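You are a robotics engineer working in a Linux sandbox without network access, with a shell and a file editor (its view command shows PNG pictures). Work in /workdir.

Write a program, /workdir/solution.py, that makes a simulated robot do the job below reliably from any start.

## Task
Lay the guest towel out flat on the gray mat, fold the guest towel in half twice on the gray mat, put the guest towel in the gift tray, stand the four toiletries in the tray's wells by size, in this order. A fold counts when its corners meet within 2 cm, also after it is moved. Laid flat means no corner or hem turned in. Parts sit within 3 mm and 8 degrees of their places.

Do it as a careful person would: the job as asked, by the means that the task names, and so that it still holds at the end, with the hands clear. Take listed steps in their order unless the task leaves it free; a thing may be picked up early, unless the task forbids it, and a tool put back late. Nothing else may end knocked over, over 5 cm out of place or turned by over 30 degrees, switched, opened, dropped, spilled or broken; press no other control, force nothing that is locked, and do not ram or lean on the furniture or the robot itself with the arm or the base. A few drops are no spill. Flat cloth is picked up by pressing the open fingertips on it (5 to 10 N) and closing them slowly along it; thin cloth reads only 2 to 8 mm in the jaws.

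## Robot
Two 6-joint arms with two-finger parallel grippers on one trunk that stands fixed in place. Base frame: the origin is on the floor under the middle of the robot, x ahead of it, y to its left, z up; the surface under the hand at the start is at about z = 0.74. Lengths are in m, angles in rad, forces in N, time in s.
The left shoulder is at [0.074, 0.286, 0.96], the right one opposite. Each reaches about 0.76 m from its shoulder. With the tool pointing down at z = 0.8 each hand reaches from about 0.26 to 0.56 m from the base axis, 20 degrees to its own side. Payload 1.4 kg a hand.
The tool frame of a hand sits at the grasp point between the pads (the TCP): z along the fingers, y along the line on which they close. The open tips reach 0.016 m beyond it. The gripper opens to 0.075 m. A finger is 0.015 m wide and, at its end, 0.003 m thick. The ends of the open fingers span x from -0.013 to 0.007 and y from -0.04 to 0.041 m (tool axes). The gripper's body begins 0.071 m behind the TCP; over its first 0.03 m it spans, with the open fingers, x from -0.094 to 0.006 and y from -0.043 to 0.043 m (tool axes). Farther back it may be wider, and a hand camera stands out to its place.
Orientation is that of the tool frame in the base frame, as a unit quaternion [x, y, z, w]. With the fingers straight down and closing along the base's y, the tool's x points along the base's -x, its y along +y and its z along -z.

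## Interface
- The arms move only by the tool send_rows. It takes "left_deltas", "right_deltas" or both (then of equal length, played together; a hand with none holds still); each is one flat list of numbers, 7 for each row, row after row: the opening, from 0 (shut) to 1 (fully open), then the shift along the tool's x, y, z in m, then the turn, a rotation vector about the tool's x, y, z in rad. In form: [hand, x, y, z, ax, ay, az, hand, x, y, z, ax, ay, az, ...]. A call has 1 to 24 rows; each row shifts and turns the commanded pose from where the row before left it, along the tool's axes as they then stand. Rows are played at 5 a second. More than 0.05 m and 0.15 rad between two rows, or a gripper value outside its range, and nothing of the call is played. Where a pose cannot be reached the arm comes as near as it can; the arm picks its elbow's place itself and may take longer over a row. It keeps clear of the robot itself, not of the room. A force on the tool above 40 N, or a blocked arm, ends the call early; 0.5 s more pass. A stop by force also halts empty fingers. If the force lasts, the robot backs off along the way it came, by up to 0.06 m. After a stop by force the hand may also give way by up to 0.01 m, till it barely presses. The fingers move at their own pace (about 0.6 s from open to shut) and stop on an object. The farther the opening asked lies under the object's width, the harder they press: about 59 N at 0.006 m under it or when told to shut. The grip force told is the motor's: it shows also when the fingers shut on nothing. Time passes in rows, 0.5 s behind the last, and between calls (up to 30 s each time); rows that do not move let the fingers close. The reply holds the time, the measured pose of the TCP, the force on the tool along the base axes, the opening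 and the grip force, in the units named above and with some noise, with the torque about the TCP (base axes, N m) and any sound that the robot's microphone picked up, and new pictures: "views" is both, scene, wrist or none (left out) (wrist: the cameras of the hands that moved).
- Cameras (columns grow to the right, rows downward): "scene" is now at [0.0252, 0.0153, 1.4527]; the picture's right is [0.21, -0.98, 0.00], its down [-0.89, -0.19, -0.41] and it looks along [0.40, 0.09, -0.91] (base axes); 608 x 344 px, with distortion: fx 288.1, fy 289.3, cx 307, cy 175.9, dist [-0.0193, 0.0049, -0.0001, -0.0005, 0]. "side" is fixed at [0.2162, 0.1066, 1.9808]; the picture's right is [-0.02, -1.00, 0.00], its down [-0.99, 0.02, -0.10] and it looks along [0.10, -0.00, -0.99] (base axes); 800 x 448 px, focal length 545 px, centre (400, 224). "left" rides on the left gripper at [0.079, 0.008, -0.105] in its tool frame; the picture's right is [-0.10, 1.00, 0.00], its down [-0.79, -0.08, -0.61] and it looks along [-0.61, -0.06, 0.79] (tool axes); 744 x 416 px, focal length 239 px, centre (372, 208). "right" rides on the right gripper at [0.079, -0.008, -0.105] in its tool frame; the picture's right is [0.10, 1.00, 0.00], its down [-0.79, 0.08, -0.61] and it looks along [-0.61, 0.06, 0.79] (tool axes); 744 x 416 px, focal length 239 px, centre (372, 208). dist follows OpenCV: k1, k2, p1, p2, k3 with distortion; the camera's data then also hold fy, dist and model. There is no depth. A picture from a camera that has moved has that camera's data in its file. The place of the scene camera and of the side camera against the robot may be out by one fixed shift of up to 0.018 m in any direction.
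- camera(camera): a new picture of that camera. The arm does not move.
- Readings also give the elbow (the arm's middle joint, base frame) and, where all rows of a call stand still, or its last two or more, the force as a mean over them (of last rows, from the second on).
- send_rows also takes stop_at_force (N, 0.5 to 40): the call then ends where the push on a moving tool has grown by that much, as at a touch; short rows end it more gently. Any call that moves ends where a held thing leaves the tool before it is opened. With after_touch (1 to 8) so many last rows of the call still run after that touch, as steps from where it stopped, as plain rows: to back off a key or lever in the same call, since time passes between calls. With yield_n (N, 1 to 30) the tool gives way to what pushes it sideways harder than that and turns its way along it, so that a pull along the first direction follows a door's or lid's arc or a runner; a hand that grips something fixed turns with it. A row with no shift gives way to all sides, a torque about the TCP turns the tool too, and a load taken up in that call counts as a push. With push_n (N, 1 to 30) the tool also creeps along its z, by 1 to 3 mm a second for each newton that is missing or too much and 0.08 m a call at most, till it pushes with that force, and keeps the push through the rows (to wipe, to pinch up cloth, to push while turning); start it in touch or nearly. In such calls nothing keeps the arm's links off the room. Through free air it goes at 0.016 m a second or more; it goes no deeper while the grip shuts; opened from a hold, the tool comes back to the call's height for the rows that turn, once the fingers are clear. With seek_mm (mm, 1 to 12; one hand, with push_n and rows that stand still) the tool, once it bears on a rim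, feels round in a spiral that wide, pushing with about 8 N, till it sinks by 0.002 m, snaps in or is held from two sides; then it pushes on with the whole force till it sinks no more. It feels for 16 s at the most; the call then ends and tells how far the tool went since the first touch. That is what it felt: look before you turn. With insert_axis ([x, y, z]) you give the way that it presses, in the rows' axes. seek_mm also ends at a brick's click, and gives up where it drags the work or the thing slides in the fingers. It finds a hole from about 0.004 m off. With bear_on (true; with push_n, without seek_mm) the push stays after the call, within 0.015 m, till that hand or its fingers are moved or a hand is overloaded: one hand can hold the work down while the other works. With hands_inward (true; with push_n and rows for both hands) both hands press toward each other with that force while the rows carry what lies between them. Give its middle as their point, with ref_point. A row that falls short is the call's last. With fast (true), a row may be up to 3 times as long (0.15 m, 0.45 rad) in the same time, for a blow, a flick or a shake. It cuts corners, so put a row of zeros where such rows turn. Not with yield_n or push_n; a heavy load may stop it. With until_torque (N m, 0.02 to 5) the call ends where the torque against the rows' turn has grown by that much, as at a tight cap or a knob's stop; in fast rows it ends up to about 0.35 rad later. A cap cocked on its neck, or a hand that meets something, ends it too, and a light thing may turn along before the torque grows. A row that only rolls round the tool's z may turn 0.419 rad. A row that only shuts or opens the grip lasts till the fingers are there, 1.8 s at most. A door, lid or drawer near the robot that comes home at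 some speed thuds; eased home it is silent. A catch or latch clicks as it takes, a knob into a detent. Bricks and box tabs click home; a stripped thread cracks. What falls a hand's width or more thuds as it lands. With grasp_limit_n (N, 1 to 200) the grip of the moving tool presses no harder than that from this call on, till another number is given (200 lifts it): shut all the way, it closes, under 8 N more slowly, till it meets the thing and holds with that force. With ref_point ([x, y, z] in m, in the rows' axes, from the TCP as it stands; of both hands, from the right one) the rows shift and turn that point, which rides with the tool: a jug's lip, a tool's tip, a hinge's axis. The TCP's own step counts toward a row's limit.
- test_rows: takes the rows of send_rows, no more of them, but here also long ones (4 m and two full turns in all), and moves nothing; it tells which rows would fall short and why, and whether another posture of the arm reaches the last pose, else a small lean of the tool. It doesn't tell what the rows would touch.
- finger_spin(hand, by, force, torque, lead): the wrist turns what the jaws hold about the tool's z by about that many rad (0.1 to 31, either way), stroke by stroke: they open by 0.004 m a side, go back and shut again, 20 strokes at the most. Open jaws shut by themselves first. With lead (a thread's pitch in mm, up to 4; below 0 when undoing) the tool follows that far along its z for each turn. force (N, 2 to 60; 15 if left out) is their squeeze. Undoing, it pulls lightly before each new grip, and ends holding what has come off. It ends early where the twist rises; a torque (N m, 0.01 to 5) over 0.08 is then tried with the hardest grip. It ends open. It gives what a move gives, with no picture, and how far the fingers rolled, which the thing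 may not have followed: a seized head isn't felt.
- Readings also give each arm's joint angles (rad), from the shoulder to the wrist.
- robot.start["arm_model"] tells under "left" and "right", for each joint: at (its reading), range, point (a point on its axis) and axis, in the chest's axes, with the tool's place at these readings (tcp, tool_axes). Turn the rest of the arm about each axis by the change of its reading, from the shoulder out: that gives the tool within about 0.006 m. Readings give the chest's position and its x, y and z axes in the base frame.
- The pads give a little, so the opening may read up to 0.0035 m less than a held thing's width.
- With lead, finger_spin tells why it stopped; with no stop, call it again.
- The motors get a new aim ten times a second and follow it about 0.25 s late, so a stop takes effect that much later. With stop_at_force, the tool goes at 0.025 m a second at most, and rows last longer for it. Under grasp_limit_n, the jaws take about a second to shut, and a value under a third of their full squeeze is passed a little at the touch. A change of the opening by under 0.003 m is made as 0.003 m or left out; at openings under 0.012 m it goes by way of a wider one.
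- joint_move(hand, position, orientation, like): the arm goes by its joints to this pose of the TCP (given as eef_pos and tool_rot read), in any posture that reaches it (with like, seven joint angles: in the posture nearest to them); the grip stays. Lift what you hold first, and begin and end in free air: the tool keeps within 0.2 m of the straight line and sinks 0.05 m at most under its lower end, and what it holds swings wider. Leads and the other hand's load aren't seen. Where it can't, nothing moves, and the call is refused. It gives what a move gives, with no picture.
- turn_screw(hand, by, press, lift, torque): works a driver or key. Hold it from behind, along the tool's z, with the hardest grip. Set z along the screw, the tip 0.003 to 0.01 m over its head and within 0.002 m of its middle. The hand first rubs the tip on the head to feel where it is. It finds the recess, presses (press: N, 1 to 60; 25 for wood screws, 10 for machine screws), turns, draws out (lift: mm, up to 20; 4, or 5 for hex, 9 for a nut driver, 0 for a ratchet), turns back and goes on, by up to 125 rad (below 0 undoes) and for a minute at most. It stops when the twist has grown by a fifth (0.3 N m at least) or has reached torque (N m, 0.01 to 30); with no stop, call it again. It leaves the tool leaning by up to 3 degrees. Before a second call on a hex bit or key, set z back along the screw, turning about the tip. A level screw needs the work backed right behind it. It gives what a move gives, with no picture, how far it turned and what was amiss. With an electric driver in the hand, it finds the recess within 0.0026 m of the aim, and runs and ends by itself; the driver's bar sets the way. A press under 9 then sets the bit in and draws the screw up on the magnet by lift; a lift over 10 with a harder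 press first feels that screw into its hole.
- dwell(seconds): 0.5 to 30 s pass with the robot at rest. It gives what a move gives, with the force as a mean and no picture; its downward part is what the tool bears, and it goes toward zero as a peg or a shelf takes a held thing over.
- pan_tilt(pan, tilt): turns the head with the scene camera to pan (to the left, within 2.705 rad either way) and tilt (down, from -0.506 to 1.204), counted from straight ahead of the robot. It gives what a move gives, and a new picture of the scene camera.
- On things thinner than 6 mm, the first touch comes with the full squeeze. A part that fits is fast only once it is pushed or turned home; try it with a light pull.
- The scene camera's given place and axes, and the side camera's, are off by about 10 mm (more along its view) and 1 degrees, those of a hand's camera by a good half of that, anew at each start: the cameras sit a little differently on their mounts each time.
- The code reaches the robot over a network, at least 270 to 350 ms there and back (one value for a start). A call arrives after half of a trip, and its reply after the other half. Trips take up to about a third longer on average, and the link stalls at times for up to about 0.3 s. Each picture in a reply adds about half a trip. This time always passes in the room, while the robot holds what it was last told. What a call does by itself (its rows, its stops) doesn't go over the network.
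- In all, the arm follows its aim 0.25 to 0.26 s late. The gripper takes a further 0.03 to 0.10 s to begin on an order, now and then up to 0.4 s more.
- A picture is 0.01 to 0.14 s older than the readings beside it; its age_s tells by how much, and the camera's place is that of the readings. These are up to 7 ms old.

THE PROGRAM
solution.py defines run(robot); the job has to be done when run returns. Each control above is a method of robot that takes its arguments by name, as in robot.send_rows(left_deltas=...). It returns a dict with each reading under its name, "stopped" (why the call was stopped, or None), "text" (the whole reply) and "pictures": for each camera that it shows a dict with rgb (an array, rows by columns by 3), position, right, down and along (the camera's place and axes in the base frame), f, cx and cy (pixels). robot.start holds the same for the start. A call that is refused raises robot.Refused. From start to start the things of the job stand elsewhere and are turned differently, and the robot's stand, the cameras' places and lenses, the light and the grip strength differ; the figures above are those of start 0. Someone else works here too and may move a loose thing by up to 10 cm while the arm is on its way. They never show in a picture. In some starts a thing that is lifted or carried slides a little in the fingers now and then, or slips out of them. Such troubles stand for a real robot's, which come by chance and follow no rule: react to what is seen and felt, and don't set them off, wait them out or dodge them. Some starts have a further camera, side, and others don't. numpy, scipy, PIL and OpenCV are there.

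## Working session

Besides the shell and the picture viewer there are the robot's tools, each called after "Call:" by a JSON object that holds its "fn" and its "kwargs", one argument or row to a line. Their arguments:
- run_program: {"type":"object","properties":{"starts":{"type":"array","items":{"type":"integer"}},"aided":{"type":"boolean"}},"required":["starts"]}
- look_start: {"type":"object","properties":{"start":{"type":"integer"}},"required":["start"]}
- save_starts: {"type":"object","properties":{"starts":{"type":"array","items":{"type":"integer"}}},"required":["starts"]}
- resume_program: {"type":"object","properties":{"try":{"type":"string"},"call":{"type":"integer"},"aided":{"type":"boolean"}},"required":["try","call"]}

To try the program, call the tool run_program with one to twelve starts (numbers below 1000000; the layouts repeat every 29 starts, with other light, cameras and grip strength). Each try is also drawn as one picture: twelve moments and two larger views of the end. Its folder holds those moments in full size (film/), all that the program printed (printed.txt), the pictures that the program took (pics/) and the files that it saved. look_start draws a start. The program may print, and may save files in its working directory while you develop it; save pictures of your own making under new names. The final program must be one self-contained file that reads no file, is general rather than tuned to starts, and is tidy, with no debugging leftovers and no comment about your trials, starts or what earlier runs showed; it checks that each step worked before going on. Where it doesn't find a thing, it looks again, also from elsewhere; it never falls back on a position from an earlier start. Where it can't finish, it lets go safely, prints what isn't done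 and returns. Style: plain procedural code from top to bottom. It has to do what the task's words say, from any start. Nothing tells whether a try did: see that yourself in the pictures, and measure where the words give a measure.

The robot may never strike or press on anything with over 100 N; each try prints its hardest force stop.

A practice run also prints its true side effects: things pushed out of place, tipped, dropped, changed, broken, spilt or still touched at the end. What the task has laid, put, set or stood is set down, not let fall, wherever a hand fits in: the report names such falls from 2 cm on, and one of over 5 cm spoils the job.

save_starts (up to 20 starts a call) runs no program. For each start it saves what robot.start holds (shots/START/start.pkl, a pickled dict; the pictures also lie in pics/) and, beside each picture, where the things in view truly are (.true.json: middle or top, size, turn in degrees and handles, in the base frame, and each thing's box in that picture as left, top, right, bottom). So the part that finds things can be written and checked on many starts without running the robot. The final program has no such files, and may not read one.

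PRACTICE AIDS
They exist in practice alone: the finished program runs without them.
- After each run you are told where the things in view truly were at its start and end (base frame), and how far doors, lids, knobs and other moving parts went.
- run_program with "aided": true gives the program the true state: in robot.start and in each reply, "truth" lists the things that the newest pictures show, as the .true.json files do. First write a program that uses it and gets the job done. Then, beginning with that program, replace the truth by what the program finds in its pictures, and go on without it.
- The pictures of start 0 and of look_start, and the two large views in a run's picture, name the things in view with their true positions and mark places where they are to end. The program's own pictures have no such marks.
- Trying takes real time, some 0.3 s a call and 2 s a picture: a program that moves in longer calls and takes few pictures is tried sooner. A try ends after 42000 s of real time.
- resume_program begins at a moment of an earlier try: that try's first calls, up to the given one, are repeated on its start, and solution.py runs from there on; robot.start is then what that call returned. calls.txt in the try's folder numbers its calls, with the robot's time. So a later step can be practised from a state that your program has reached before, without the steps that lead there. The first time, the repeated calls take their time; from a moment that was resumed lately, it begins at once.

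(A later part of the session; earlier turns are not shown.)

```bash
cd /workdir && cat src/a_base.py src/b_move.py src/f_hand.py
```

```text
import re

import numpy as np
import cv2
from scipy import ndimage
from scipy.spatial import cKDTree
from scipy.spatial.transform import Rotation

HANDS = ("left", "right")
SIDE = {"left": 1.0, "right": -1.0}
UP = np.array([0.0, 0.0, 1.0])
JAW = 0.075
TIP = 0.016
TABLE = 0.74

state = {}


def unit(v):
    v = np.asarray(v, float)
    return v / np.maximum(np.linalg.norm(v, axis=-1, keepdims=True), 1e-12)


def length(v):
    return np.linalg.norm(v, axis=-1)


def turn(vector):
    return cv2.Rodrigues(np.asarray(vector, float))[0]


def turn_vector(matrix):
    return Rotation.from_matrix(matrix).as_rotvec()


def wrap(angle, period=2 * np.pi):
    return (angle + period / 2) % period - period / 2


def heading(v):
    return float(np.arctan2(v[1], v[0]))


def ray(angle):
    return np.stack([np.cos(angle), np.sin(angle)], -1)


def left_of(v):
    return np.asarray(v)[..., 1::-1] * [-1, 1]


def at(xy, z):
    xy = np.asarray(xy, float)[..., :2]
    return np.concatenate([xy, np.zeros_like(xy[..., :1]) + np.asarray(z)[..., None]], -1)


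# ---------------------------------------------------------------- the arms

LOW = np.array([-2.58, -1.535, 0.035, -1.535, 0.035, -2.059])
HIGH = np.array([3.02, 2.059, 3.054, 1.535, 3.106, 2.059])
UPPER_ARM, FOREARM, CROOK = 0.264, np.hypot(0.245, 0.06), np.arctan2(0.06, 0.245)
WRIST = np.array([-0.044, 0.0, -0.1664])


def arm_base(hand):
    return np.array([0.06, 0.3 * SIDE[hand]])


def bearing(hand, p):
    return heading(np.asarray(p)[:2] - arm_base(hand))


def tool_axes(yaw, tilt=0.0, toward=0.0):
    """Fingers down, turned by yaw, then leaned so that they point toward a heading."""
    lean = turn(np.array([np.sin(toward), -np.cos(toward), 0.0]) * tilt)
    return lean @ turn(UP * yaw) @ np.diag([-1.0, 1.0, -1.0])


def joint_angles(hand, p, R):
    """Joint angles for tool poses (any leading shape), and the arm's spare length."""
    wrist = p + R @ WRIST
    d = wrist[..., :2] - arm_base(hand)
    azimuth = np.arctan2(d[..., 1], d[..., 0])
    out = at(ray(azimuth), 0.0)
    across = at(left_of(out), 0.0)
    z = R[..., 2]
    pitch = np.arctan2((z * out).sum(-1), z[..., 2]) % (2 * np.pi)
    hinge = out * np.cos(pitch)[..., None] - UP * np.sin(pitch)[..., None]
    swing = np.arcsin(np.clip((z * across).sum(-1), -1, 1))
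    roll = np.arctan2(-(hinge * R[..., 1]).sum(-1), (hinge * R[..., 0]).sum(-1))
    r = length(d) - 0.02 - 0.074 * np.sin(pitch)
    h = wrist[..., 2] - 0.96 - 0.074 * np.cos(pitch)
    span = np.hypot(r, h)
    bend = np.arccos(np.clip((span ** 2 - UPPER_ARM ** 2 - FOREARM ** 2) / (2 * UPPER_ARM * FOREARM), -1, 1))
    shoulder = np.arctan2(r, h) - np.arctan2(FOREARM * np.sin(bend), UPPER_ARM + FOREARM * np.cos(bend))
    elbow = bend + CROOK
    s = SIDE[hand]
    q = np.stack([-s * azimuth, shoulder, elbow, pitch - shoulder - elbow, np.pi / 2 + s * swing, -s * roll], -1)
    return q, UPPER_ARM + FOREARM - span


def reach_margin(hand, p, R):
    """How far inside its limits the arm is at these poses, in rad; below zero is out of reach."""
    q, spare = joint_angles(hand, p - state["error"][hand][7:10], R)
    q -= state["error"][hand][:6] * [-SIDE[hand], 1, 1, 1, -SIDE[hand], -SIDE[hand]]
    return np.minimum(np.minimum(q - LOW, HIGH - q).min(-1), spare * 10)


def joint_lines(hand, p, R):
    """Each joint's axis, a point on it, and the lever at which the hand's weight bends it."""
    q = joint_angles(hand, p, R)[0]
    out = at(ray(-SIDE[hand] * q[0]), 0.0)
    across = at(left_of(out), 0.0)
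    pitches = np.array([np.pi / 2, q[1], q[1] + q[2] - CROOK, q[1:4].sum(), q[1:4].sum() + np.pi / 2])
    links = np.outer(np.sin(pitches), out) + np.outer(np.cos(pitches), UP)
    points = at(arm_base(hand), 0.96) + np.cumsum(links * [[0.02], [UPPER_ARM], [FOREARM], [0.074], [0]], 0)
    points = np.vstack([at(arm_base(hand), 0.96), points])
    levers = (points[5] + 0.05 * R[:, 2] - points) @ out * [0, 1, 1, 1, 0, 0]
    return [UP, across, across, across, links[4], R[:, 2]], points, levers


def true_pose(hand, p, R, error=None, lines=None):
    """Where the tool really is at a reading; error holds six joint offsets, a sag and a shift."""
    error = state["error"][hand] if error is None else error
    axes, points, levers = lines or joint_lines(hand, p, R)
    for k in range(5, -1, -1):
        bent = turn(axes[k] * (error[k] + error[6] * levers[k]))
        p, R = points[k] + bent @ (p - points[k]), bent @ R
    return p + error[7:10], R


def reading_for(hand, p, R):
    """The reading at which the tool really is at this pose."""
    read_p, read_R = p, R
    for _ in range(4):
        got_p, got_R = true_pose(hand, read_p, read_R)
        read_p, read_R = read_p + p - got_p, turn(turn_vector(R @ got_R.T)) @ read_R
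    return read_p, read_R


# ---------------------------------------------------------------- moving

def reading(hand, reply=None):
    reply = reply or state["reply"]
    return np.array(reply[hand + "_eef_pos"]), Rotation.from_quat(reply[hand + "_tool_rot"]).as_matrix()


def measured(hand):
    return true_pose(hand, *reading(hand))


def fingertip(hand):
    p, R = measured(hand)
    return p + R[:, 2] * TIP


def grip_width(hand):
    return state["reply"][hand + "_grip_width"]


def begin(robot):
    state.clear()
    state.update(robot=robot, reply=robot.start, head=np.zeros(6), cast={}, solids={}, things={})
    state["error"] = {h: np.zeros(13) for h in HANDS}
    state["mount"] = {h: np.zeros(3) for h in HANDS}
    state["sent"] = {h: reading(h) for h in HANDS}
    state["aim"] = {h: reading(h) for h in HANDS}
    state["jaw"] = {h: min(grip_width(h), JAW) for h in HANDS}


def step(p=None, R=None, jaw=None, rows=1):
    """One leg of a path; what is left out stays as it was."""
    return p, R, jaw, rows


def move(paths, speed=0.045, views=None, **options):
    """Play paths of equally many legs, one for each hand that moves; speed is in m a row.

    Returns whether they were played to their end."""
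    fast = speed > 0.045
    spin = 0.33 if fast else 0.125
    poses = {h: [(*state["aim"][h], state["jaw"][h])] for h in paths}
    for legs in zip(*paths.values()):
        ends, count = {}, 1
        for hand, (p, R, jaw, rows) in zip(paths, legs):
            p0, R0, jaw0 = poses[hand][-1]
            shift = np.zeros(3) if p is None else np.asarray(p, float) - p0
            twist = np.zeros(3) if R is None else turn_vector(R0.T @ R)
            ends[hand] = shift, twist, 0.0 if jaw is None else jaw - jaw0
            count = max(count, rows, int(np.ceil(max(length(shift) / speed, length(twist) / spin) - 1e-6)))
        for hand, (shift, twist, widen) in ends.items():
            p0, R0, jaw0 = poses[hand][-1]
            poses[hand] += [(p0 + shift * t, R0 @ turn(twist * t), jaw0 + widen * t)
                            for t in np.arange(1, count + 1) / count]
    total, first, misses = len(next(iter(poses.values()))) - 1, 0, 0
    while first < total:
        last = min(first + 24, total)
        call, sent = dict(options), {}
        for hand, track in poses.items():
            rows, sent[hand] = [], [state["sent"][hand]]
            for before, (p, R, jaw) in zip(track[first:last], track[first + 1:last + 1]):
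                p0, R0 = sent[hand][-1]
                still = length(p - before[0]) < 1e-9 and np.abs(R - before[1]).max() < 1e-9
                p1, R1 = (p0, R0) if still else reading_for(hand, p, R)
                shift, twist = R0.T @ (p1 - p0), turn_vector(R0.T @ R1) * (not still)
                scale = 1 / max(1, length(shift) / (0.149 if fast else 0.0495), length(twist) / (0.44 if fast else 0.148))
                rows += [np.clip(jaw / JAW, 0, 1), *shift * scale, *twist * scale]
                sent[hand].append((p0 + R0 @ shift * scale, R0 @ turn(twist * scale)))
            call[hand + "_deltas"] = [float(v) for v in rows]
        if fast:
            call["fast"] = True
        if views and last == total:
            call["views"] = views
        reply = state["reply"] = state["robot"].send_rows(**call)
        short = {h: int(row) for h, row in re.findall(r"(left|right) hand out of reach.*?row (\d+)", reply["text"])}
        played = min(short.values(), default=last - first)
        for hand, track in poses.items():
            state["sent"][hand] = sent[hand][played]
            state["aim"][hand], state["jaw"][hand] = track[first + played][:2], track[first + played][2]
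            p, R = reading(hand)
            astray = length(p - sent[hand][played][0]) > (0.05 if state["jaw"][hand] == 0 else 0.03)
            if reply["stopped"] or hand in short or "push_n" in options or astray:
                row = np.argmin([length(q - p) + 0.1 * length(turn_vector(R.T @ Q)) - 1e-6 * k
                                 for k, (q, Q) in enumerate(sent[hand])])
                state["sent"][hand] = p, R if hand in short or reply["stopped"] else sent[hand][row][1]
                state["aim"][hand] = true_pose(hand, *state["sent"][hand])
                if reply["stopped"]:
                    state["jaw"][hand] = track[first + max(row, 1)][2]
        first, misses = first + max(played, 1), misses + bool(short)
        if reply["stopped"] or misses > 8:
            return False
    return all(length(state["aim"][h][0] - track[-1][0]) < 0.015 for h, track in poses.items()) or not short


def correct(goals, views=None, gain=1.0):
    """Aim the soft arms past their goals (position and axes) by what they miss.

    Each joint comes to rest from the same side every time, so that its friction repeats."""
    paths = {}
    for hand, (p, R) in goals.items():
        (now_p, now_R), (aim_p, aim_R) = measured(hand), state["aim"][hand]
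        shift, twist = p - now_p, turn_vector(R @ now_R.T)
        aim_p = aim_p + shift * min(gain, 0.04 / max(length(shift), 1e-9))
        aim_R = turn(twist * min(0.8 * gain, 0.15 / max(length(twist), 1e-9))) @ aim_R
        back = true_pose(hand, aim_p, aim_R, np.array([1, -1, -1, 1, -1, 1, 0, 0, 0, 0]) * 0.012)
        paths[hand] = [step(*back, rows=2), step(), step(aim_p, aim_R, rows=2), step(rows=3)]
    return move(paths, views=views)


def settle(goals, within=0.002, tries=2):
    for _ in range(tries):
        off = {h: (p, R) for h, (p, R) in goals.items()
               if length(p - measured(h)[0]) > within or length(turn_vector(R @ measured(h)[1].T)) > 0.025}
        if not off or not correct(off):
            break


# ---------------------------------------------------------------- room for the hands

PLATE_EDGE, PLATE_TOP, PLATE_HALF = 0.16, 0.875, 0.45
SAFE, ROLL = 0.875, 1.95
EASES = np.stack(np.meshgrid([0, 0.12, -0.12, 0.25, -0.25, 0.45, -0.45, 0.7, -0.7], np.arange(-18, 19) * 0.08,
                             np.arange(-18, 19) * 0.08), -1).reshape(-1, 3)


def grip_axes(angles):
    """Tool axes from yaw, cant (the fingers lean along their closing line) and tilt (they lean toward the yaw)."""
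    return Rotation.from_euler("ZXY", np.asarray(angles, float) * [1, 1, -1] + [0, 0, np.pi]).as_matrix()


def grip_angles(R):
    yaw, cant, rest = Rotation.from_matrix(R).as_euler("ZXY")
    return np.array([yaw, cant, wrap(np.pi - rest)])


def box_points(low, high, count):
    grid = np.stack(np.meshgrid(*[np.linspace(a, b, n) for a, b, n in zip(low, high, count)], indexing="ij"), -1)
    return grid[((grid == low) | (grid == high)).any(-1)]


def hand_points(hand, jaw):
    """Points on the fingers, the gripper's body, the camera and the wrist, in the tool frame."""
    along = np.linspace(0.15, 1, 6)[:, None, None]
    base = box_points([-0.06, 0, -0.06], [0.013, 0.024, -0.06], (4, 2, 1))
    tip = np.column_stack([np.interp(base[:, 0], [-0.06, 0.013], [-0.007, 0.007]), base[:, 1] / 8, np.full(len(base), TIP)])
    finger = (tip + along * (base - tip)).reshape(-1, 3) + [0, jaw / 2, 0]
    camera = box_points([-0.012, -0.012, -0.018], [0.018, 0.012, 0.012], (2, 2, 2)) @ turn([0, 0.66, 0])
    camera = np.vstack([camera, np.outer([0.3, 0.6], [-0.09, 0, 0.02])]) + [0.088, 0.009 * SIDE[hand], -0.116]
    ring = at(ray(np.arange(8) * np.pi / 4) * 0.04, 0.0) + WRIST * [1, 1, 0]
    return np.vstack([finger, finger * [1, -1, 1], box_points([-0.1, -0.058, -0.105], [0.012, 0.058, -0.062], (5, 5, 2)),
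                      camera, ring - UP * 0.13, ring - UP * 0.17, ring - UP * 0.21])


def clearance(points, without=()):
    """How far points are from the table, the robot's plate and all that stands on the table."""
    x, z = points[..., 0], points[..., 2]
    gap = np.minimum(z - MAT_TOP, np.maximum(x - PLATE_EDGE, np.maximum(z - PLATE_TOP, np.abs(points[..., 1]) - PLATE_HALF)))
    for name, (pose, half, rounding, top) in state["solids"].items():
        low = z < top + 0.02
        if name not in without and low.any():
            beside = box_distance(in_frame(points[low], pose), half) - rounding
            gap[low] = np.minimum(gap[low], np.maximum(beside, z[low] - top))
    return gap


def shortfall(hand, tips, axes, jaw=0.0, without=()):
    """By how much fingertip poses miss the arm's reach or the room that the hand needs; zero where they don't."""
    places = tips - axes[..., 2] * TIP
    lack = np.maximum(1 - reach_margin(hand, places, axes) / 0.09, 0)
    tried = np.argsort(lack, kind="stable")[:np.clip((lack == 0).sum(), 12, 300)]
    points = hand_points(hand, jaw)
    room = clearance(places[tried, None] + points @ axes[tried].transpose(0, 2, 1), without)
    lack += 20
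    lack[tried] += np.maximum(np.minimum(0.007, (TIP - points[:, 2]) * 0.1) - room, 0).max(-1) / 0.005 - 20
    return np.where(lack < 1e-9, 0.0, lack)


def cheapest(options, cost, lack_of):
    """The cheapest option that lacks nothing, and its cost; failing that, the nearest one, at a cost above 10."""
    best = None, np.inf
    for part in filter(len, np.split(np.argsort(cost), [1, 40, 300, 1200, 4000])):
        lack = lack_of(options[part])
        price = np.where(lack > 0, 10 + lack + 0.1 * cost[part], cost[part])
        if price.min() < best[1]:
            best = options[part[price.argmin()]], price.min()
        if best[1] < 10:
            break
    return best


def eased(hand, tip, wish, jaw=0.0, without=()):
    """The angles nearest to the wished ones that reach and room allow at a fingertip place, and their cost."""
    yaw = bearing(hand, tip) + np.clip(wrap(wish[0] - bearing(hand, tip)), -ROLL, ROLL)
    options = np.array([yaw, wish[1], wish[2]]) + EASES
    cost = length(EASES * [1.2, 0.45, 1]) + 5 * (np.abs(options[:, 1]) > 1.45)
    return cheapest(options, cost, lambda angles: shortfall(hand, tip, grip_axes(angles), jaw, without))


def tip_step(tip, R, jaw=None, rows=1):
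    return step(np.asarray(tip) - R[:, 2] * TIP, R, jaw, rows)


def air_step(hand, tip, wish, jaw=None, rows=1):
    angles = eased(hand, tip, wish, state["jaw"][hand] if jaw is None else jaw)[0]
    return tip_step(tip, grip_axes(angles), jaw, rows)


def aimed_tip(hand):
    p, R = state["aim"][hand]
    return p + R[:, 2] * TIP


def unwound(hand, tip, angles):
    """The angles with the yaw as the wrist has to turn to it."""
    return np.array([bearing(hand, tip) + wrap(angles[0] - bearing(hand, tip)), angles[1], angles[2]])


def aimed_angles(hand):
    return unwound(hand, aimed_tip(hand), grip_angles(state["aim"][hand][1]))


def sweep(hand, start, end, count):
    """Evenly spaced places from one to another that keep round the arm's own base."""
    run = np.linspace(0, 1, count + 1)
    turned, out = (a + (b - a) * run for a, b in zip(*[(bearing(hand, p), length(p[:2] - arm_base(hand))) for p in (start, end)]))
    return at(arm_base(hand) + ray(turned) * out[:, None], start[2] + (end[2] - start[2]) * run)


def way(hand, tip, wish, jaw=None):
    """A path over everything on the table to a fingertip place."""
    start, first, last = aimed_tip(hand), aimed_angles(hand), unwound(hand, tip, wish)
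    near = length(tip[:2] - start[:2]) < 0.04 and abs(last[0] - first[0]) < 0.3
    places = sweep(hand, *(at(p, max(p[2], 0 if near else SAFE)) for p in (start, tip)), 4)
    path = [air_step(hand, place, first + (last - first) * k / 4, jaw if k == 4 else None) for k, place in enumerate(places)]
    return path + [air_step(hand, tip, wish, jaw)]


def travel(goals, jaw=None, views=None):
    """Take hands to their goals (fingertip place and wished angles) by way of a safe height."""
    rest = [step(rows=3 if views else 1)]
    there = move({h: way(h, np.asarray(tip, float), wish, jaw) + rest for h, (tip, wish) in goals.items()}, 0.09, views)
    for hand in goals:
        (p, R), (sent_p, sent_R) = reading(hand), state["sent"][hand]
        if length(p - sent_p) > 0.014 or length(turn_vector(R @ sent_R.T)) > 0.05:
            state["sent"][hand], state["aim"][hand] = (p, R), measured(hand)
    return there


def park(hands):
    """Take hands out of the way and of the head's view: together, and where that fails, one after the other."""
    for group in [hands] + [[hand] for hand in hands] * 2:
        away = [h for h in group if length(state["aim"][h][0] - PARK[h][0]) > 0.03]
        if away:
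            travel({h: (PARK[h][0] - UP * TIP, grip_angles(PARK[h][1])) for h in away}, JAW)


def peek_pose(hand, eye, target):
    """The fingertip place and angles with which a hand's camera shows a target from a place, and their cost."""
    eye = at(eye, max(eye[2], (PLATE_TOP + 0.05) * (eye[0] < PLATE_EDGE + 0.06)))
    angles = np.stack(np.meshgrid(bearing(hand, eye) + np.linspace(-1.9, 1.9, 27), np.linspace(-0.9, 0.9, 7),
                                  np.linspace(-0.6, 1.0, 17)), -1).reshape(-1, 3)
    axes = grip_axes(angles)
    sight = (target - eye) @ axes
    tips = eye - axes @ [0.079, 0.008 * SIDE[hand], -0.105 - TIP]
    ahead, aside = np.arctan2(-sight[:, 0], sight[:, 2]), np.abs(sight[:, 1] / length(sight))
    cost = 8 * np.maximum(np.abs(ahead - 0.5) - 0.28, 0) + 2 * aside ** 2 + 8 * ramp(ahead, 0.3, 0.45) * np.maximum(aside - 0.08, 0)
    cost += np.abs(angles - aimed_angles(hand) * [1, 0, 0]) @ [0.1, 0.5, 0.2]
    cost += 20 * (tips[:, 2] - np.abs(axes[:, 2, 1]) * JAW / 2 < target[2] + 0.028)
    best, price = cheapest(np.arange(len(cost)), cost, lambda k: shortfall(hand, tips[k], axes[k], JAW))
    return (tips[best], angles[best]), price
```

```bash
cd /workdir && cat src/g_towel.py src/dev.py src/l_main.py src/x14.py; sed -n 15,34p tmp/src_ctx10/h_cloth.py
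```

```text
# ---------------------------------------------------------------- seeing the towel

LONG, SHORT, CLOTH_TOP = 0.376, 0.258, 0.745


def cloth(view):
    glare = (view["rgb"][..., 2] > 245) * (view["yellow"] < -0.04)
    return ramp(np.maximum(-view["yellow"], 2.6 * view["red"] * glare), 0.12, 0.22) * (view["red"] > -0.05) * ~view["hidden"]


def outline(view, centre, size, cell, z=CLOTH_TOP):
    """The rim of the largest patch of cloth around a place, anticlockwise, and which of its points are really seen."""
    grid = plan_grid(cell, centre - size, centre + size)
    pixels = project(view, at(grid, z))
    mask = grown(grown(sample(cloth(view), pixels) > 0.5, 1), -1)
    rims = cv2.findContours(mask.astype(np.uint8), cv2.RETR_EXTERNAL, cv2.CHAIN_APPROX_NONE)[0]
    rim = max(rims, key=cv2.contourArea)[:, 0, ::-1] if rims else []
    if len(rim) * cell < 0.08:
        return None, None
    blind = sample(view["hidden"], pixels, 1.0) > 0
    blind[[0, -1]] = blind[:, [0, -1]] = True
    points, shown = grid[rim[:, 0], rim[:, 1]], ~grown(blind, 3)[rim[:, 0], rim[:, 1]]
    run = np.append(0, np.cumsum(length(np.roll(points, -1, 0) - points)))
    even = np.searchsorted(run, np.arange(0, run[-1], 0.002)) % len(points)
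    points, shown = points[even], shown[even]
    return (points, shown) if area(points) > 0 else (points[::-1], shown[::-1])


def area(rim):
    return 0.5 * (left_of(rim) * np.roll(rim, -1, 0)).sum()


def tips(rim, shown):
    """The rim's pointed places: where, their angle, and which way the rim runs on from them and back."""
    span = min(16, len(rim) // 5)
    ahead, behind = unit(np.roll(rim, -span, 0) - rim), unit(np.roll(rim, span, 0) - rim)
    angle = np.arctan2((left_of(ahead) * behind).sum(1), (ahead * behind).sum(1)) % (2 * np.pi)
    sharpest = (angle == ndimage.minimum_filter1d(angle, span, mode="wrap")) & (angle < 2.3) & shown
    found = []
    for k in np.nonzero(sharpest)[0]:
        around = np.roll(rim, span + 2 - k, 0)[:2 * span + 5]
        on, back = unit(around[-3:].mean(0) - around[span + 5:span + 8].mean(0)), unit(around[:3].mean(0) - around[span - 3:span].mean(0))
        nose = around[span - 3:span + 8]
        found.append(dict(at=nose[np.argmin(nose @ (on + back))], angle=angle[k], index=k, on=on, back=back))
    return found


def towel_outline(z=CLOTH_TOP):
    return outline(look("scene"), state["mat"][:2], 0.6, 0.002, z)


def drift(view, rim, spot, size, z=CLOTH_TOP):
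    """How far a hand camera sees the cloth around a spot shifted from this rim; None where they don't match."""
    near, shown = outline(view, spot, size + 0.03, 0.0015, z)
    near = [] if near is None else near[shown & (length(near - spot) < size)]
    if len(near) < 15:
        return None
    tree, shift = cKDTree(np.vstack([rim, (rim + np.roll(rim, 1, 0)) / 2])), np.zeros(2)
    for cell, blur in ((0.003, 0.005), (0.0005, 0.003)):
        shifts = shift + plan_grid(cell, [-6 * cell] * 2, [6.5 * cell] * 2).reshape(-1, 2)
        match = np.exp(-0.5 * (tree.query(near - shifts[:, None])[0] / blur) ** 2).mean(1)
        shift = shifts[np.argmax(match - (length(shifts) / 0.05) ** 2)]
    return shift if match.max() > 0.35 else None


def bow(rim, a, b):
    """How far the rim strays from the straight line between two of its points."""
    first, last = (np.argmin(length(rim - p)) for p in (a, b))
    between = np.roll(rim, -first, 0)[:(last - first) % len(rim) + 1]
    return np.abs((between - a) @ left_of(unit(b - a))).max()


def corners_of(rim):
    """Where the sides of a four-sided rim meet: near left, near right, far right, far left."""
    angle = wrap(np.radians(cv2.minAreaRect(rim.astype(np.float32))[2]), np.pi / 2)
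    corners = []
    for k in np.argmax(rim @ ray(angle + np.pi * np.array([0.75, 1.25, 1.75, 0.25])).T, 0):
        around = np.roll(rim, -k, 0)
        sides = [cv2.fitLine(part.astype(np.float32), cv2.DIST_L2, 0, 1e-4, 1e-4)[:, 0] for part in (around[7:35], around[-34:-6])]
        normals = np.array([left_of(side[:2]) for side in sides])
        square = abs(np.linalg.det(normals)) > 0.7
        corners.append(np.linalg.solve(normals, [n @ side[2:] for n, side in zip(normals, sides)]) if square else rim[k])
    return np.array(corners, float)


def unevenness(rim, shown, size):
    """How far the rim is from a rectangle of this size (ahead, sideways); 1 is the limit."""
    corners = corners_of(rim)
    after = np.roll(corners, -1, 0)
    sides = length(after - corners) - np.tile(size[::-1] - 0.007, 2)
    diagonals = length(corners[:2] - corners[2:]) - length(size - 0.007)
    cut = cKDTree(rim).query(corners)[0]
    bows = [bow(rim, a, b) for a, b in zip(corners, after)]
    return np.array([np.abs(sides).max() / 0.015, np.abs(diagonals).max() / 0.018, cut.max() / 0.0088, max(bows) / 0.016, 2.0 * (~shown).any()])


def corner_near(view, guess, ahead, outward, z):
    """Where a hand camera sees the corner that points ahead and outward, near a guess; None if it doesn't."""
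    rim, shown = outline(view, guess, 0.09, 0.0015, z)
    if rim is None or not shown.any():
        return None
    a, b = ((rim[shown] - guess) @ np.column_stack([ahead, outward])).T
    tip = np.argmax(a + 0.6 * b)
    hem = a[(np.abs(b - b[tip] + 0.025) < 0.017) & (np.abs(a - a[tip]) < 0.012)]
    side = b[(np.abs(a - a[tip] + 0.017) < 0.01) & (np.abs(b - b[tip]) < 0.01)]
    return guess + ahead * np.median(hem) + outward * np.median(side) if min(len(hem), len(side)) > 3 else None


def edge_near(view, guess, ahead, outward, z):
    """Like corner_near, for a corner that is hidden: by the hem that runs up to it."""
    rim, shown = outline(view, guess - outward * 0.04, 0.09, 0.0015, z)
    a, b = ((rim[shown] - guess) @ np.column_stack([ahead, outward])).T if rim is not None else np.zeros((2, 0))
    on = (np.abs(a) < 0.035) & (np.abs(b + 0.047) < 0.035)
    if on.sum() < 12:
        return None
    a, b = a[on], b[on]
    slope = ((a - a.mean()) * (b - b.mean())).sum() / (((b - b.mean()) ** 2).sum() + 0.002)
    return guess + ahead * np.median(a - slope * b)


def packet_pose(rim, expected):
    """The middle and heading of a four-sided rim, the heading nearest to an expected one, and half its length and width."""
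    angle = expected + wrap(np.radians(cv2.minAreaRect(rim.astype(np.float32))[2]) - expected, np.pi / 2)
    low, high = np.percentile(in_frame(rim, np.array([0.0, 0.0, angle])), [2, 98], axis=0)
    return np.append(from_frame((low + high) / 2, np.array([0.0, 0.0, angle])), angle), (high - low) / 2

# ---- DEV
import os, pickle, time as _time
np.set_printoptions(precision=4,suppress=True,linewidth=200)
def startno(): return int(os.getcwd().split('start')[-1].split('_')[0])
def log(*a):
    with open('log.txt','a') as f: print(f"[{state['reply']['time_s']:.0f}]" if state else '',*a,file=f)
class Spy:
    def __init__(s,robot):
        os.makedirs('pics',exist_ok=True); s.r=robot; s.start=robot.start; s.Refused=robot.Refused; s.seen=set(os.listdir('pics')); s.n=0; s.t0=_time.time(); s.truth=robot.start.get('truth'); s.known={}; s.note(s.truth)
        s.rec('start',{},robot.start,sorted(f for f in s.seen if f.endswith('png')))
    def note(s,t):
        for th in (t if isinstance(t,list) else t['things']) if t else []:
            if 'centre' in th: s.known[th['name']]=th
    def rec(s,name,kw,r,files):
        d={k:v for k,v in r.items() if k!='pictures'}
        d['pictures']={c:{k:v for k,v in p.items() if k!='rgb'} for c,p in (r.get('pictures') or {}).items()}
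        with open('trace.pkl','ab') as f: pickle.dump(dict(n=s.n,call=name,kw=kw,reply=d,files=files,real=_time.time()-s.t0,aim=dict(state.get('aim',{})),mount=dict(state.get('mount',{})),st={k:state.get(k) for k in ('error','head','cast','mat','mount','tray','solids','things')}),f)
    def __getattr__(s,name):
        fn=getattr(s.r,name)
        def call(**kw):
            r=fn(**kw); s.n+=1
            now=set(os.listdir('pics')); files=sorted(f for f in now-s.seen if f.endswith('png')); s.seen=now
            s.rec(name,kw,r,files)
            if r.get('truth'): s.truth=r['truth']; s.note(s.truth)
            hs=[h for h in HANDS if h+'_deltas' in kw]
            with open('log.txt','a') as f:
                print(f"  #{s.n} t={r.get('time_s')} real={_time.time()-s.t0:.0f} {name}",{k:(len(v)//7 if 'deltas' in k else v) for k,v in kw.items()},
                  *[f"{h[0]} {r[h+'_eef_pos']} F{r[h+'_ft_force']} w{r[h+'_grip_width']} g{r[h+'_finger_force']}" for h in hs if h+'_eef_pos' in r],(r.get('stopped') or '')[:90],['NOTE '+l[:170] for l in r['text'].split('\n') if 'out of reach' in l or 'leant' in l or 'sound' in l or 'thud' in l] or '',files,file=f)
            return r
        return call
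def true_thing(name): return state['robot'].known.get(name)
def tw(tag=''):
    T=true_thing('guest towel')
    if T is None: log(tag,'no towel'); return state.get('T')
    c=np.array(T['own_corners']); state['T']=c
    log(tag,'TOWEL',c.tolist(),'open',T['lies_open'],'top',T['top_z'],'edges',np.round(np.linalg.norm(c-np.roll(c,-1,0),axis=1),3),'diag',np.round(np.linalg.norm(c[:2]-c[2:],axis=1),3))
    return c
def truth_solids():
    t,b=true_thing('gift tray'),true_thing('black prep board')
    if t: state['tray']=np.array([*t['centre'][:2],np.radians(t['yaw'])]); state['solids'].update(tray_solids(state['tray']))
    state['solids']['board']=(np.array([*b['centre'][:2],np.radians(b['yaw']+90)]) if b else state['mat']+[-0.01,-0.28,0],BOARD_HALF,0,BOARD_TOP)
    for k in ['hand cream pot','bath salts tube','rose oil vial','balm stick']:
        t=true_thing(k)
        if t: state['solids'][k]=(np.array([*t['centre'][:2],0]),np.zeros(2),max(t['size'][:2])/2,t['foot_top_z'][1])
def next_job():
    import json,fcntl
    with open('/workdir/tmp/queue.json','r+') as f:
        fcntl.flock(f,fcntl.LOCK_EX); q=json.load(f); job=q.pop(0); f.seek(0); f.truncate(); json.dump(q,f)
    return job
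def restore(run):
    t=state['reply']['time_s']; tr=[]
    with open(f'/workdir/runs/{run}/trace.pkl','rb') as f:
        while True:
            try: tr.append(pickle.load(f))
            except EOFError: break
    k=min(range(len(tr)-1),key=lambda k:abs((tr[k]['reply'].get('time_s') or -9)-t))
    state.update({a:b for a,b in tr[k+1]['st'].items() if b is not None}); state['aim']=tr[k+1]['aim']
    state['sent']={h:reading_for(h,*state['aim'][h]) for h in HANDS}
    state['jaw']={h:(0.0 if grip_width(h)<0.015 else min(grip_width(h),JAW)) for h in HANDS}
    for e in tr[:k+1]: state['robot'].note(e['reply'].get('truth'))
    log('restored',run,tr[k]['n'],t,tr[k]['reply']['time_s'])
def play(legs,**k):
    return move({h:[l[h] for l in legs] for h in legs[0]},**k)
NAMES={'pot':'hand cream pot','tube':'bath salts tube','vial':'rose oil vial','balm':'balm stick'}
def off_truth(name,foot,axes):
    t=true_thing(NAMES[name])
    return 'no truth' if t is None else f"off {np.round((foot+axes[:,2]*TOILETRIES[name][4]/2-t['centre'])*1000,1)} tilt {np.degrees(np.arccos(min(axes[2,2],1))):.0f}/{t['tilt']}"
def truth_in_well(name):
    t,y=true_thing(NAMES[name]),true_thing('gift tray')
    if t is None or y is None: return 'no truth'
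    return f"TRUE {np.round((t['centre'][:2]-from_frame([WELL_LINE,WELLS[name][0]],np.array([*y['centre'][:2],np.radians(y['yaw'])])))*1000,1)} z {t['foot_top_z'][0]} tilt {t['tilt']}"
def true_pair(a,b):
    if state.get('T') is None: return '??'
    return ''.join('ABCD'[d.argmin()] if d.min()<0.02 else '-' for d in [length(state['T'][:,:2]-p) for p in (a,b)])
def dev_late(): return state['reply']['time_s']>state.get('late',1e9)


# ---------------------------------------------------------------- the job

def look_around():
    """Learn how the robot stands, and where mat, tray, board and toiletries are; returns whether all of them showed."""
    if not any(survey() and state["tray"] is not None for _ in range(3)):
        return False
    note_tray(state["tray"])
    for view in other_views():
        board = find_board(view, state["tray"])
        if board is not None:
            state["solids"]["board"] = board, BOARD_HALF, 0.0, BOARD_TOP
            break
    take_stock(set())
    return True

DEV_VIEWS,DEV_SCENE,DEV_BOTH=None,None,'both'
def now(): return state['reply']['time_s']
def fake(): return 'fake' in os.getcwd()
def after(tag,z):
    park(HANDS); rim,shown=towel_outline(z); return rim,tw(tag)
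def look_packet(tag,heading_,order,tray=False):
    rim,c=after(tag,0.772 if tray else 0.757); pose,half=packet_pose(rim,heading_); log('packet',pose,half)
    return rim,pose,half,c[order][:,:2]
def peek_packet(pose,half,tray):
    e,h=ray(pose[2]),-V['way']*left_of(ray(pose[2])); z=(FLOOR if tray else MAT_TOP)+0.014; m=from_frame((half-0.01)*[1,-V['way']],pose); used=None
    views=[('top',0.02,0.02,0.16),('diag',0.065,0.065,0.12),('end',0.1,-0.015,0.11),('hem',-0.015,0.1,0.11)] [:2] if tray else [('top',0.02,0.02,0.16),('diag',0.085,0.085,0.1)]
    for name,a,b,up in views:
        opts=[(peek_pose(k,at(m+e*a+h*b,z+up+more),at(m,z)),k,more) for k in HANDS for more in (0,0.03) if length(m-arm_base(k))<0.68 and used in (None,k)]
        (goal,cost),k,more=min(opts,key=lambda o:o[0][1]+20*o[2]+2*length(m-arm_base(o[1])))
        log('peek',name,k,more,round(cost,2),goal[1])
        if cost<3: used=k; travel({k:goal},JAW,'wrist'); tw(name+'4')
def span(c): return length(c[:,None]-c).max()
def run(robot):
    global V,DEV_VIEWS
    n=startno(); robot=Spy(robot); begin(robot); v=n//29%12; state['late']=270
    way=1 if v%4==3 else -1
    V=dict(way=way,draw=(0.0,0.08,0.08,0.08)[v%4],cant2=1.0,pre=dict(left=0.006,right=0.008) if way>0 else dict(left=-0.005*(v%4==2),right=0.0),squeeze=(200,12,12)[v//4],from2=(0.03,0.03,0.02)[v//4],cant3=(0,0.75,0.75)[v%3],
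           inset=0.02,flap1=dict(left=0.038+0.002*way,right=0.038-0.002*way),depth2=0.035,flap2=0.038,across2=0.0,drag=0.01,brush3=0.04,aside=0.02,depth=0.05,least=0.0,end=430); log(V)
    if fake(): survey(); truth_solids()
    else: log('survey',look_around(),state.get('mat'),state.get('tray'),true_thing('gift tray'),state['solids'].get('board'),true_thing('black prep board'))
    state['place']=work_place(); log('place',state['place'])
    rim=lay_flat()
    if rim is None: return
    log('FLAT'); state['fine']=True; DEV_VIEWS='wrist'
    if not first_fold(rim): return log('MISS')
    rim,c=after('fold1',0.749); y=np.argsort(c[:,1]); R=y[:2][np.argsort(c[y[:2],2])]; L=y[2:][np.argsort(c[y[2:],2])]; order=[L[0],L[1],R[1],R[0]][::way]
    if fake(): order=[3,3,2,2]
    if not second_fold(rim): return log('MISS')
    state['expect']=None
    rim,pose,half,c=look_packet('fold2',way*np.pi/2,order); peek_packet(pose,half,False)
    for op in range(2):
        if now()>V['end'] and not fake() or span(c)>0.07 and not fake(): return
        cost,hand,grip,end=plan_carry(pose,half,tray_poses(half),FLOOR); log('op tray',cost)
        if cost>1.2 and not op:
            goal=handy_pose(pose,half); state['expect']=goal; log('op slide',goal)
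            slide('left',pose[:2],goal[:2]-pose[:2],wrap(goal[2]-pose[2]))
            rim,pose,half,c=look_packet('after slide',goal[2],order); log('lies',pose-goal)
            cost,hand,grip,end=plan_carry(pose,half,tray_poses(half),FLOOR); log('op tray',cost)
        if cost>14: return
        if not carry_packet(rim,hand,grip,end): log('MISS'); let_go(); end=grip
        state['expect']=end['pose']
        rim,pose,half,c=look_packet('after tray',end['pose'][2],order,ground(end['pose'][:2])>0.75); log('lies',in_frame(pose,end['pose']),wrap(pose[2]-end['pose'][2]))
        peek_packet(pose,half,ground(pose[:2])>0.75)
def landing(edge_at, inward, side, depth=DEPTH, layers=1, floor=MAT_TOP, play=0.3):
    """A grip as it sets its edge down: only the pinning fingertip touches."""
    return {**clamp(edge_at, inward, side, depth, layers, play), "floor": floor, "kind": "landing"}


def nip(spot, inward, side, jaw, layers, floor=MAT_TOP):
    """A grip from above: both fingertips draw the cloth up into a ridge."""
    return {**clamp(spot, inward, side, 0.0, layers, 0.1), "floor": floor, "kind": "nip", "jaw": jaw}


def clamp_pose(grip, jaw, yaw, tilt, lean):
    """The fingertips' middle and the hand's angles when a grip has closed to this opening."""
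    jaw *= grip["kind"] != "nip"
    cant = {"landing": -0.12, "nip": 0.0, "clamp": np.arcsin(grip["rise"] / max(jaw, 0.008 + 1.1 * grip["rise"]))}[grip["kind"]] - lean
    place = grip["spot"] - grip["side"] * left_of(ray(yaw)) * jaw * np.cos(cant)[..., None] / 2
    height = grip["floor"] + grip["rise"] - jaw * np.sin(cant) / 2 + 0.005 * np.abs(np.sin(tilt))
    return at(place, height), np.stack([yaw, grip["side"] * cant, tilt], -1)


def clamp_step(grip, jaw, shift, rows=1):
```

```bash
cd /workdir; ls tools runs | head -100
```

```text
runs:
003_start0
004_start0
004_start29
004_start58
005_start0
005_start1
005_start15
005_start25
005_start29
005_start36
005_start38
005_start58
005_start65
005_start67
005_start7
005_start9
006_start0
006_start100
006_start117
006_start151
006_start189
006_start219
006_start257
006_start269
006_start31
006_start312
006_start329
006_start62
007_start0
007_start29
008_start0
008_start100
008_start117
008_start151
008_start189
008_start219
008_start257
008_start269
008_start31
008_start312
008_start329
008_start62
009_start0
010_start0
011_start0
012_start0
013_start0
014_start0
015_start123
015_start166
015_start180
015_start215
015_start235
015_start277
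015_start314
015_start338
015_start348
015_start44
015_start60
015_start97
016_start132
016_start163
016_start194
016_start224
016_start256
016_start288
016_start296
016_start3
016_start327
016_start34
016_start68
016_start99
017_start106
017_start11
017_start138
017_start171
017_start198
017_start213
017_start253
017_start284
017_start318
017_start345
017_start43
017_start75
018_start108
018_start121
018_start173
018_start176
018_start22
018_start220
018_start240
018_start273
018_start294
018_start339
018_start53
018_start71
019_start111
019_start118
019_start149
```

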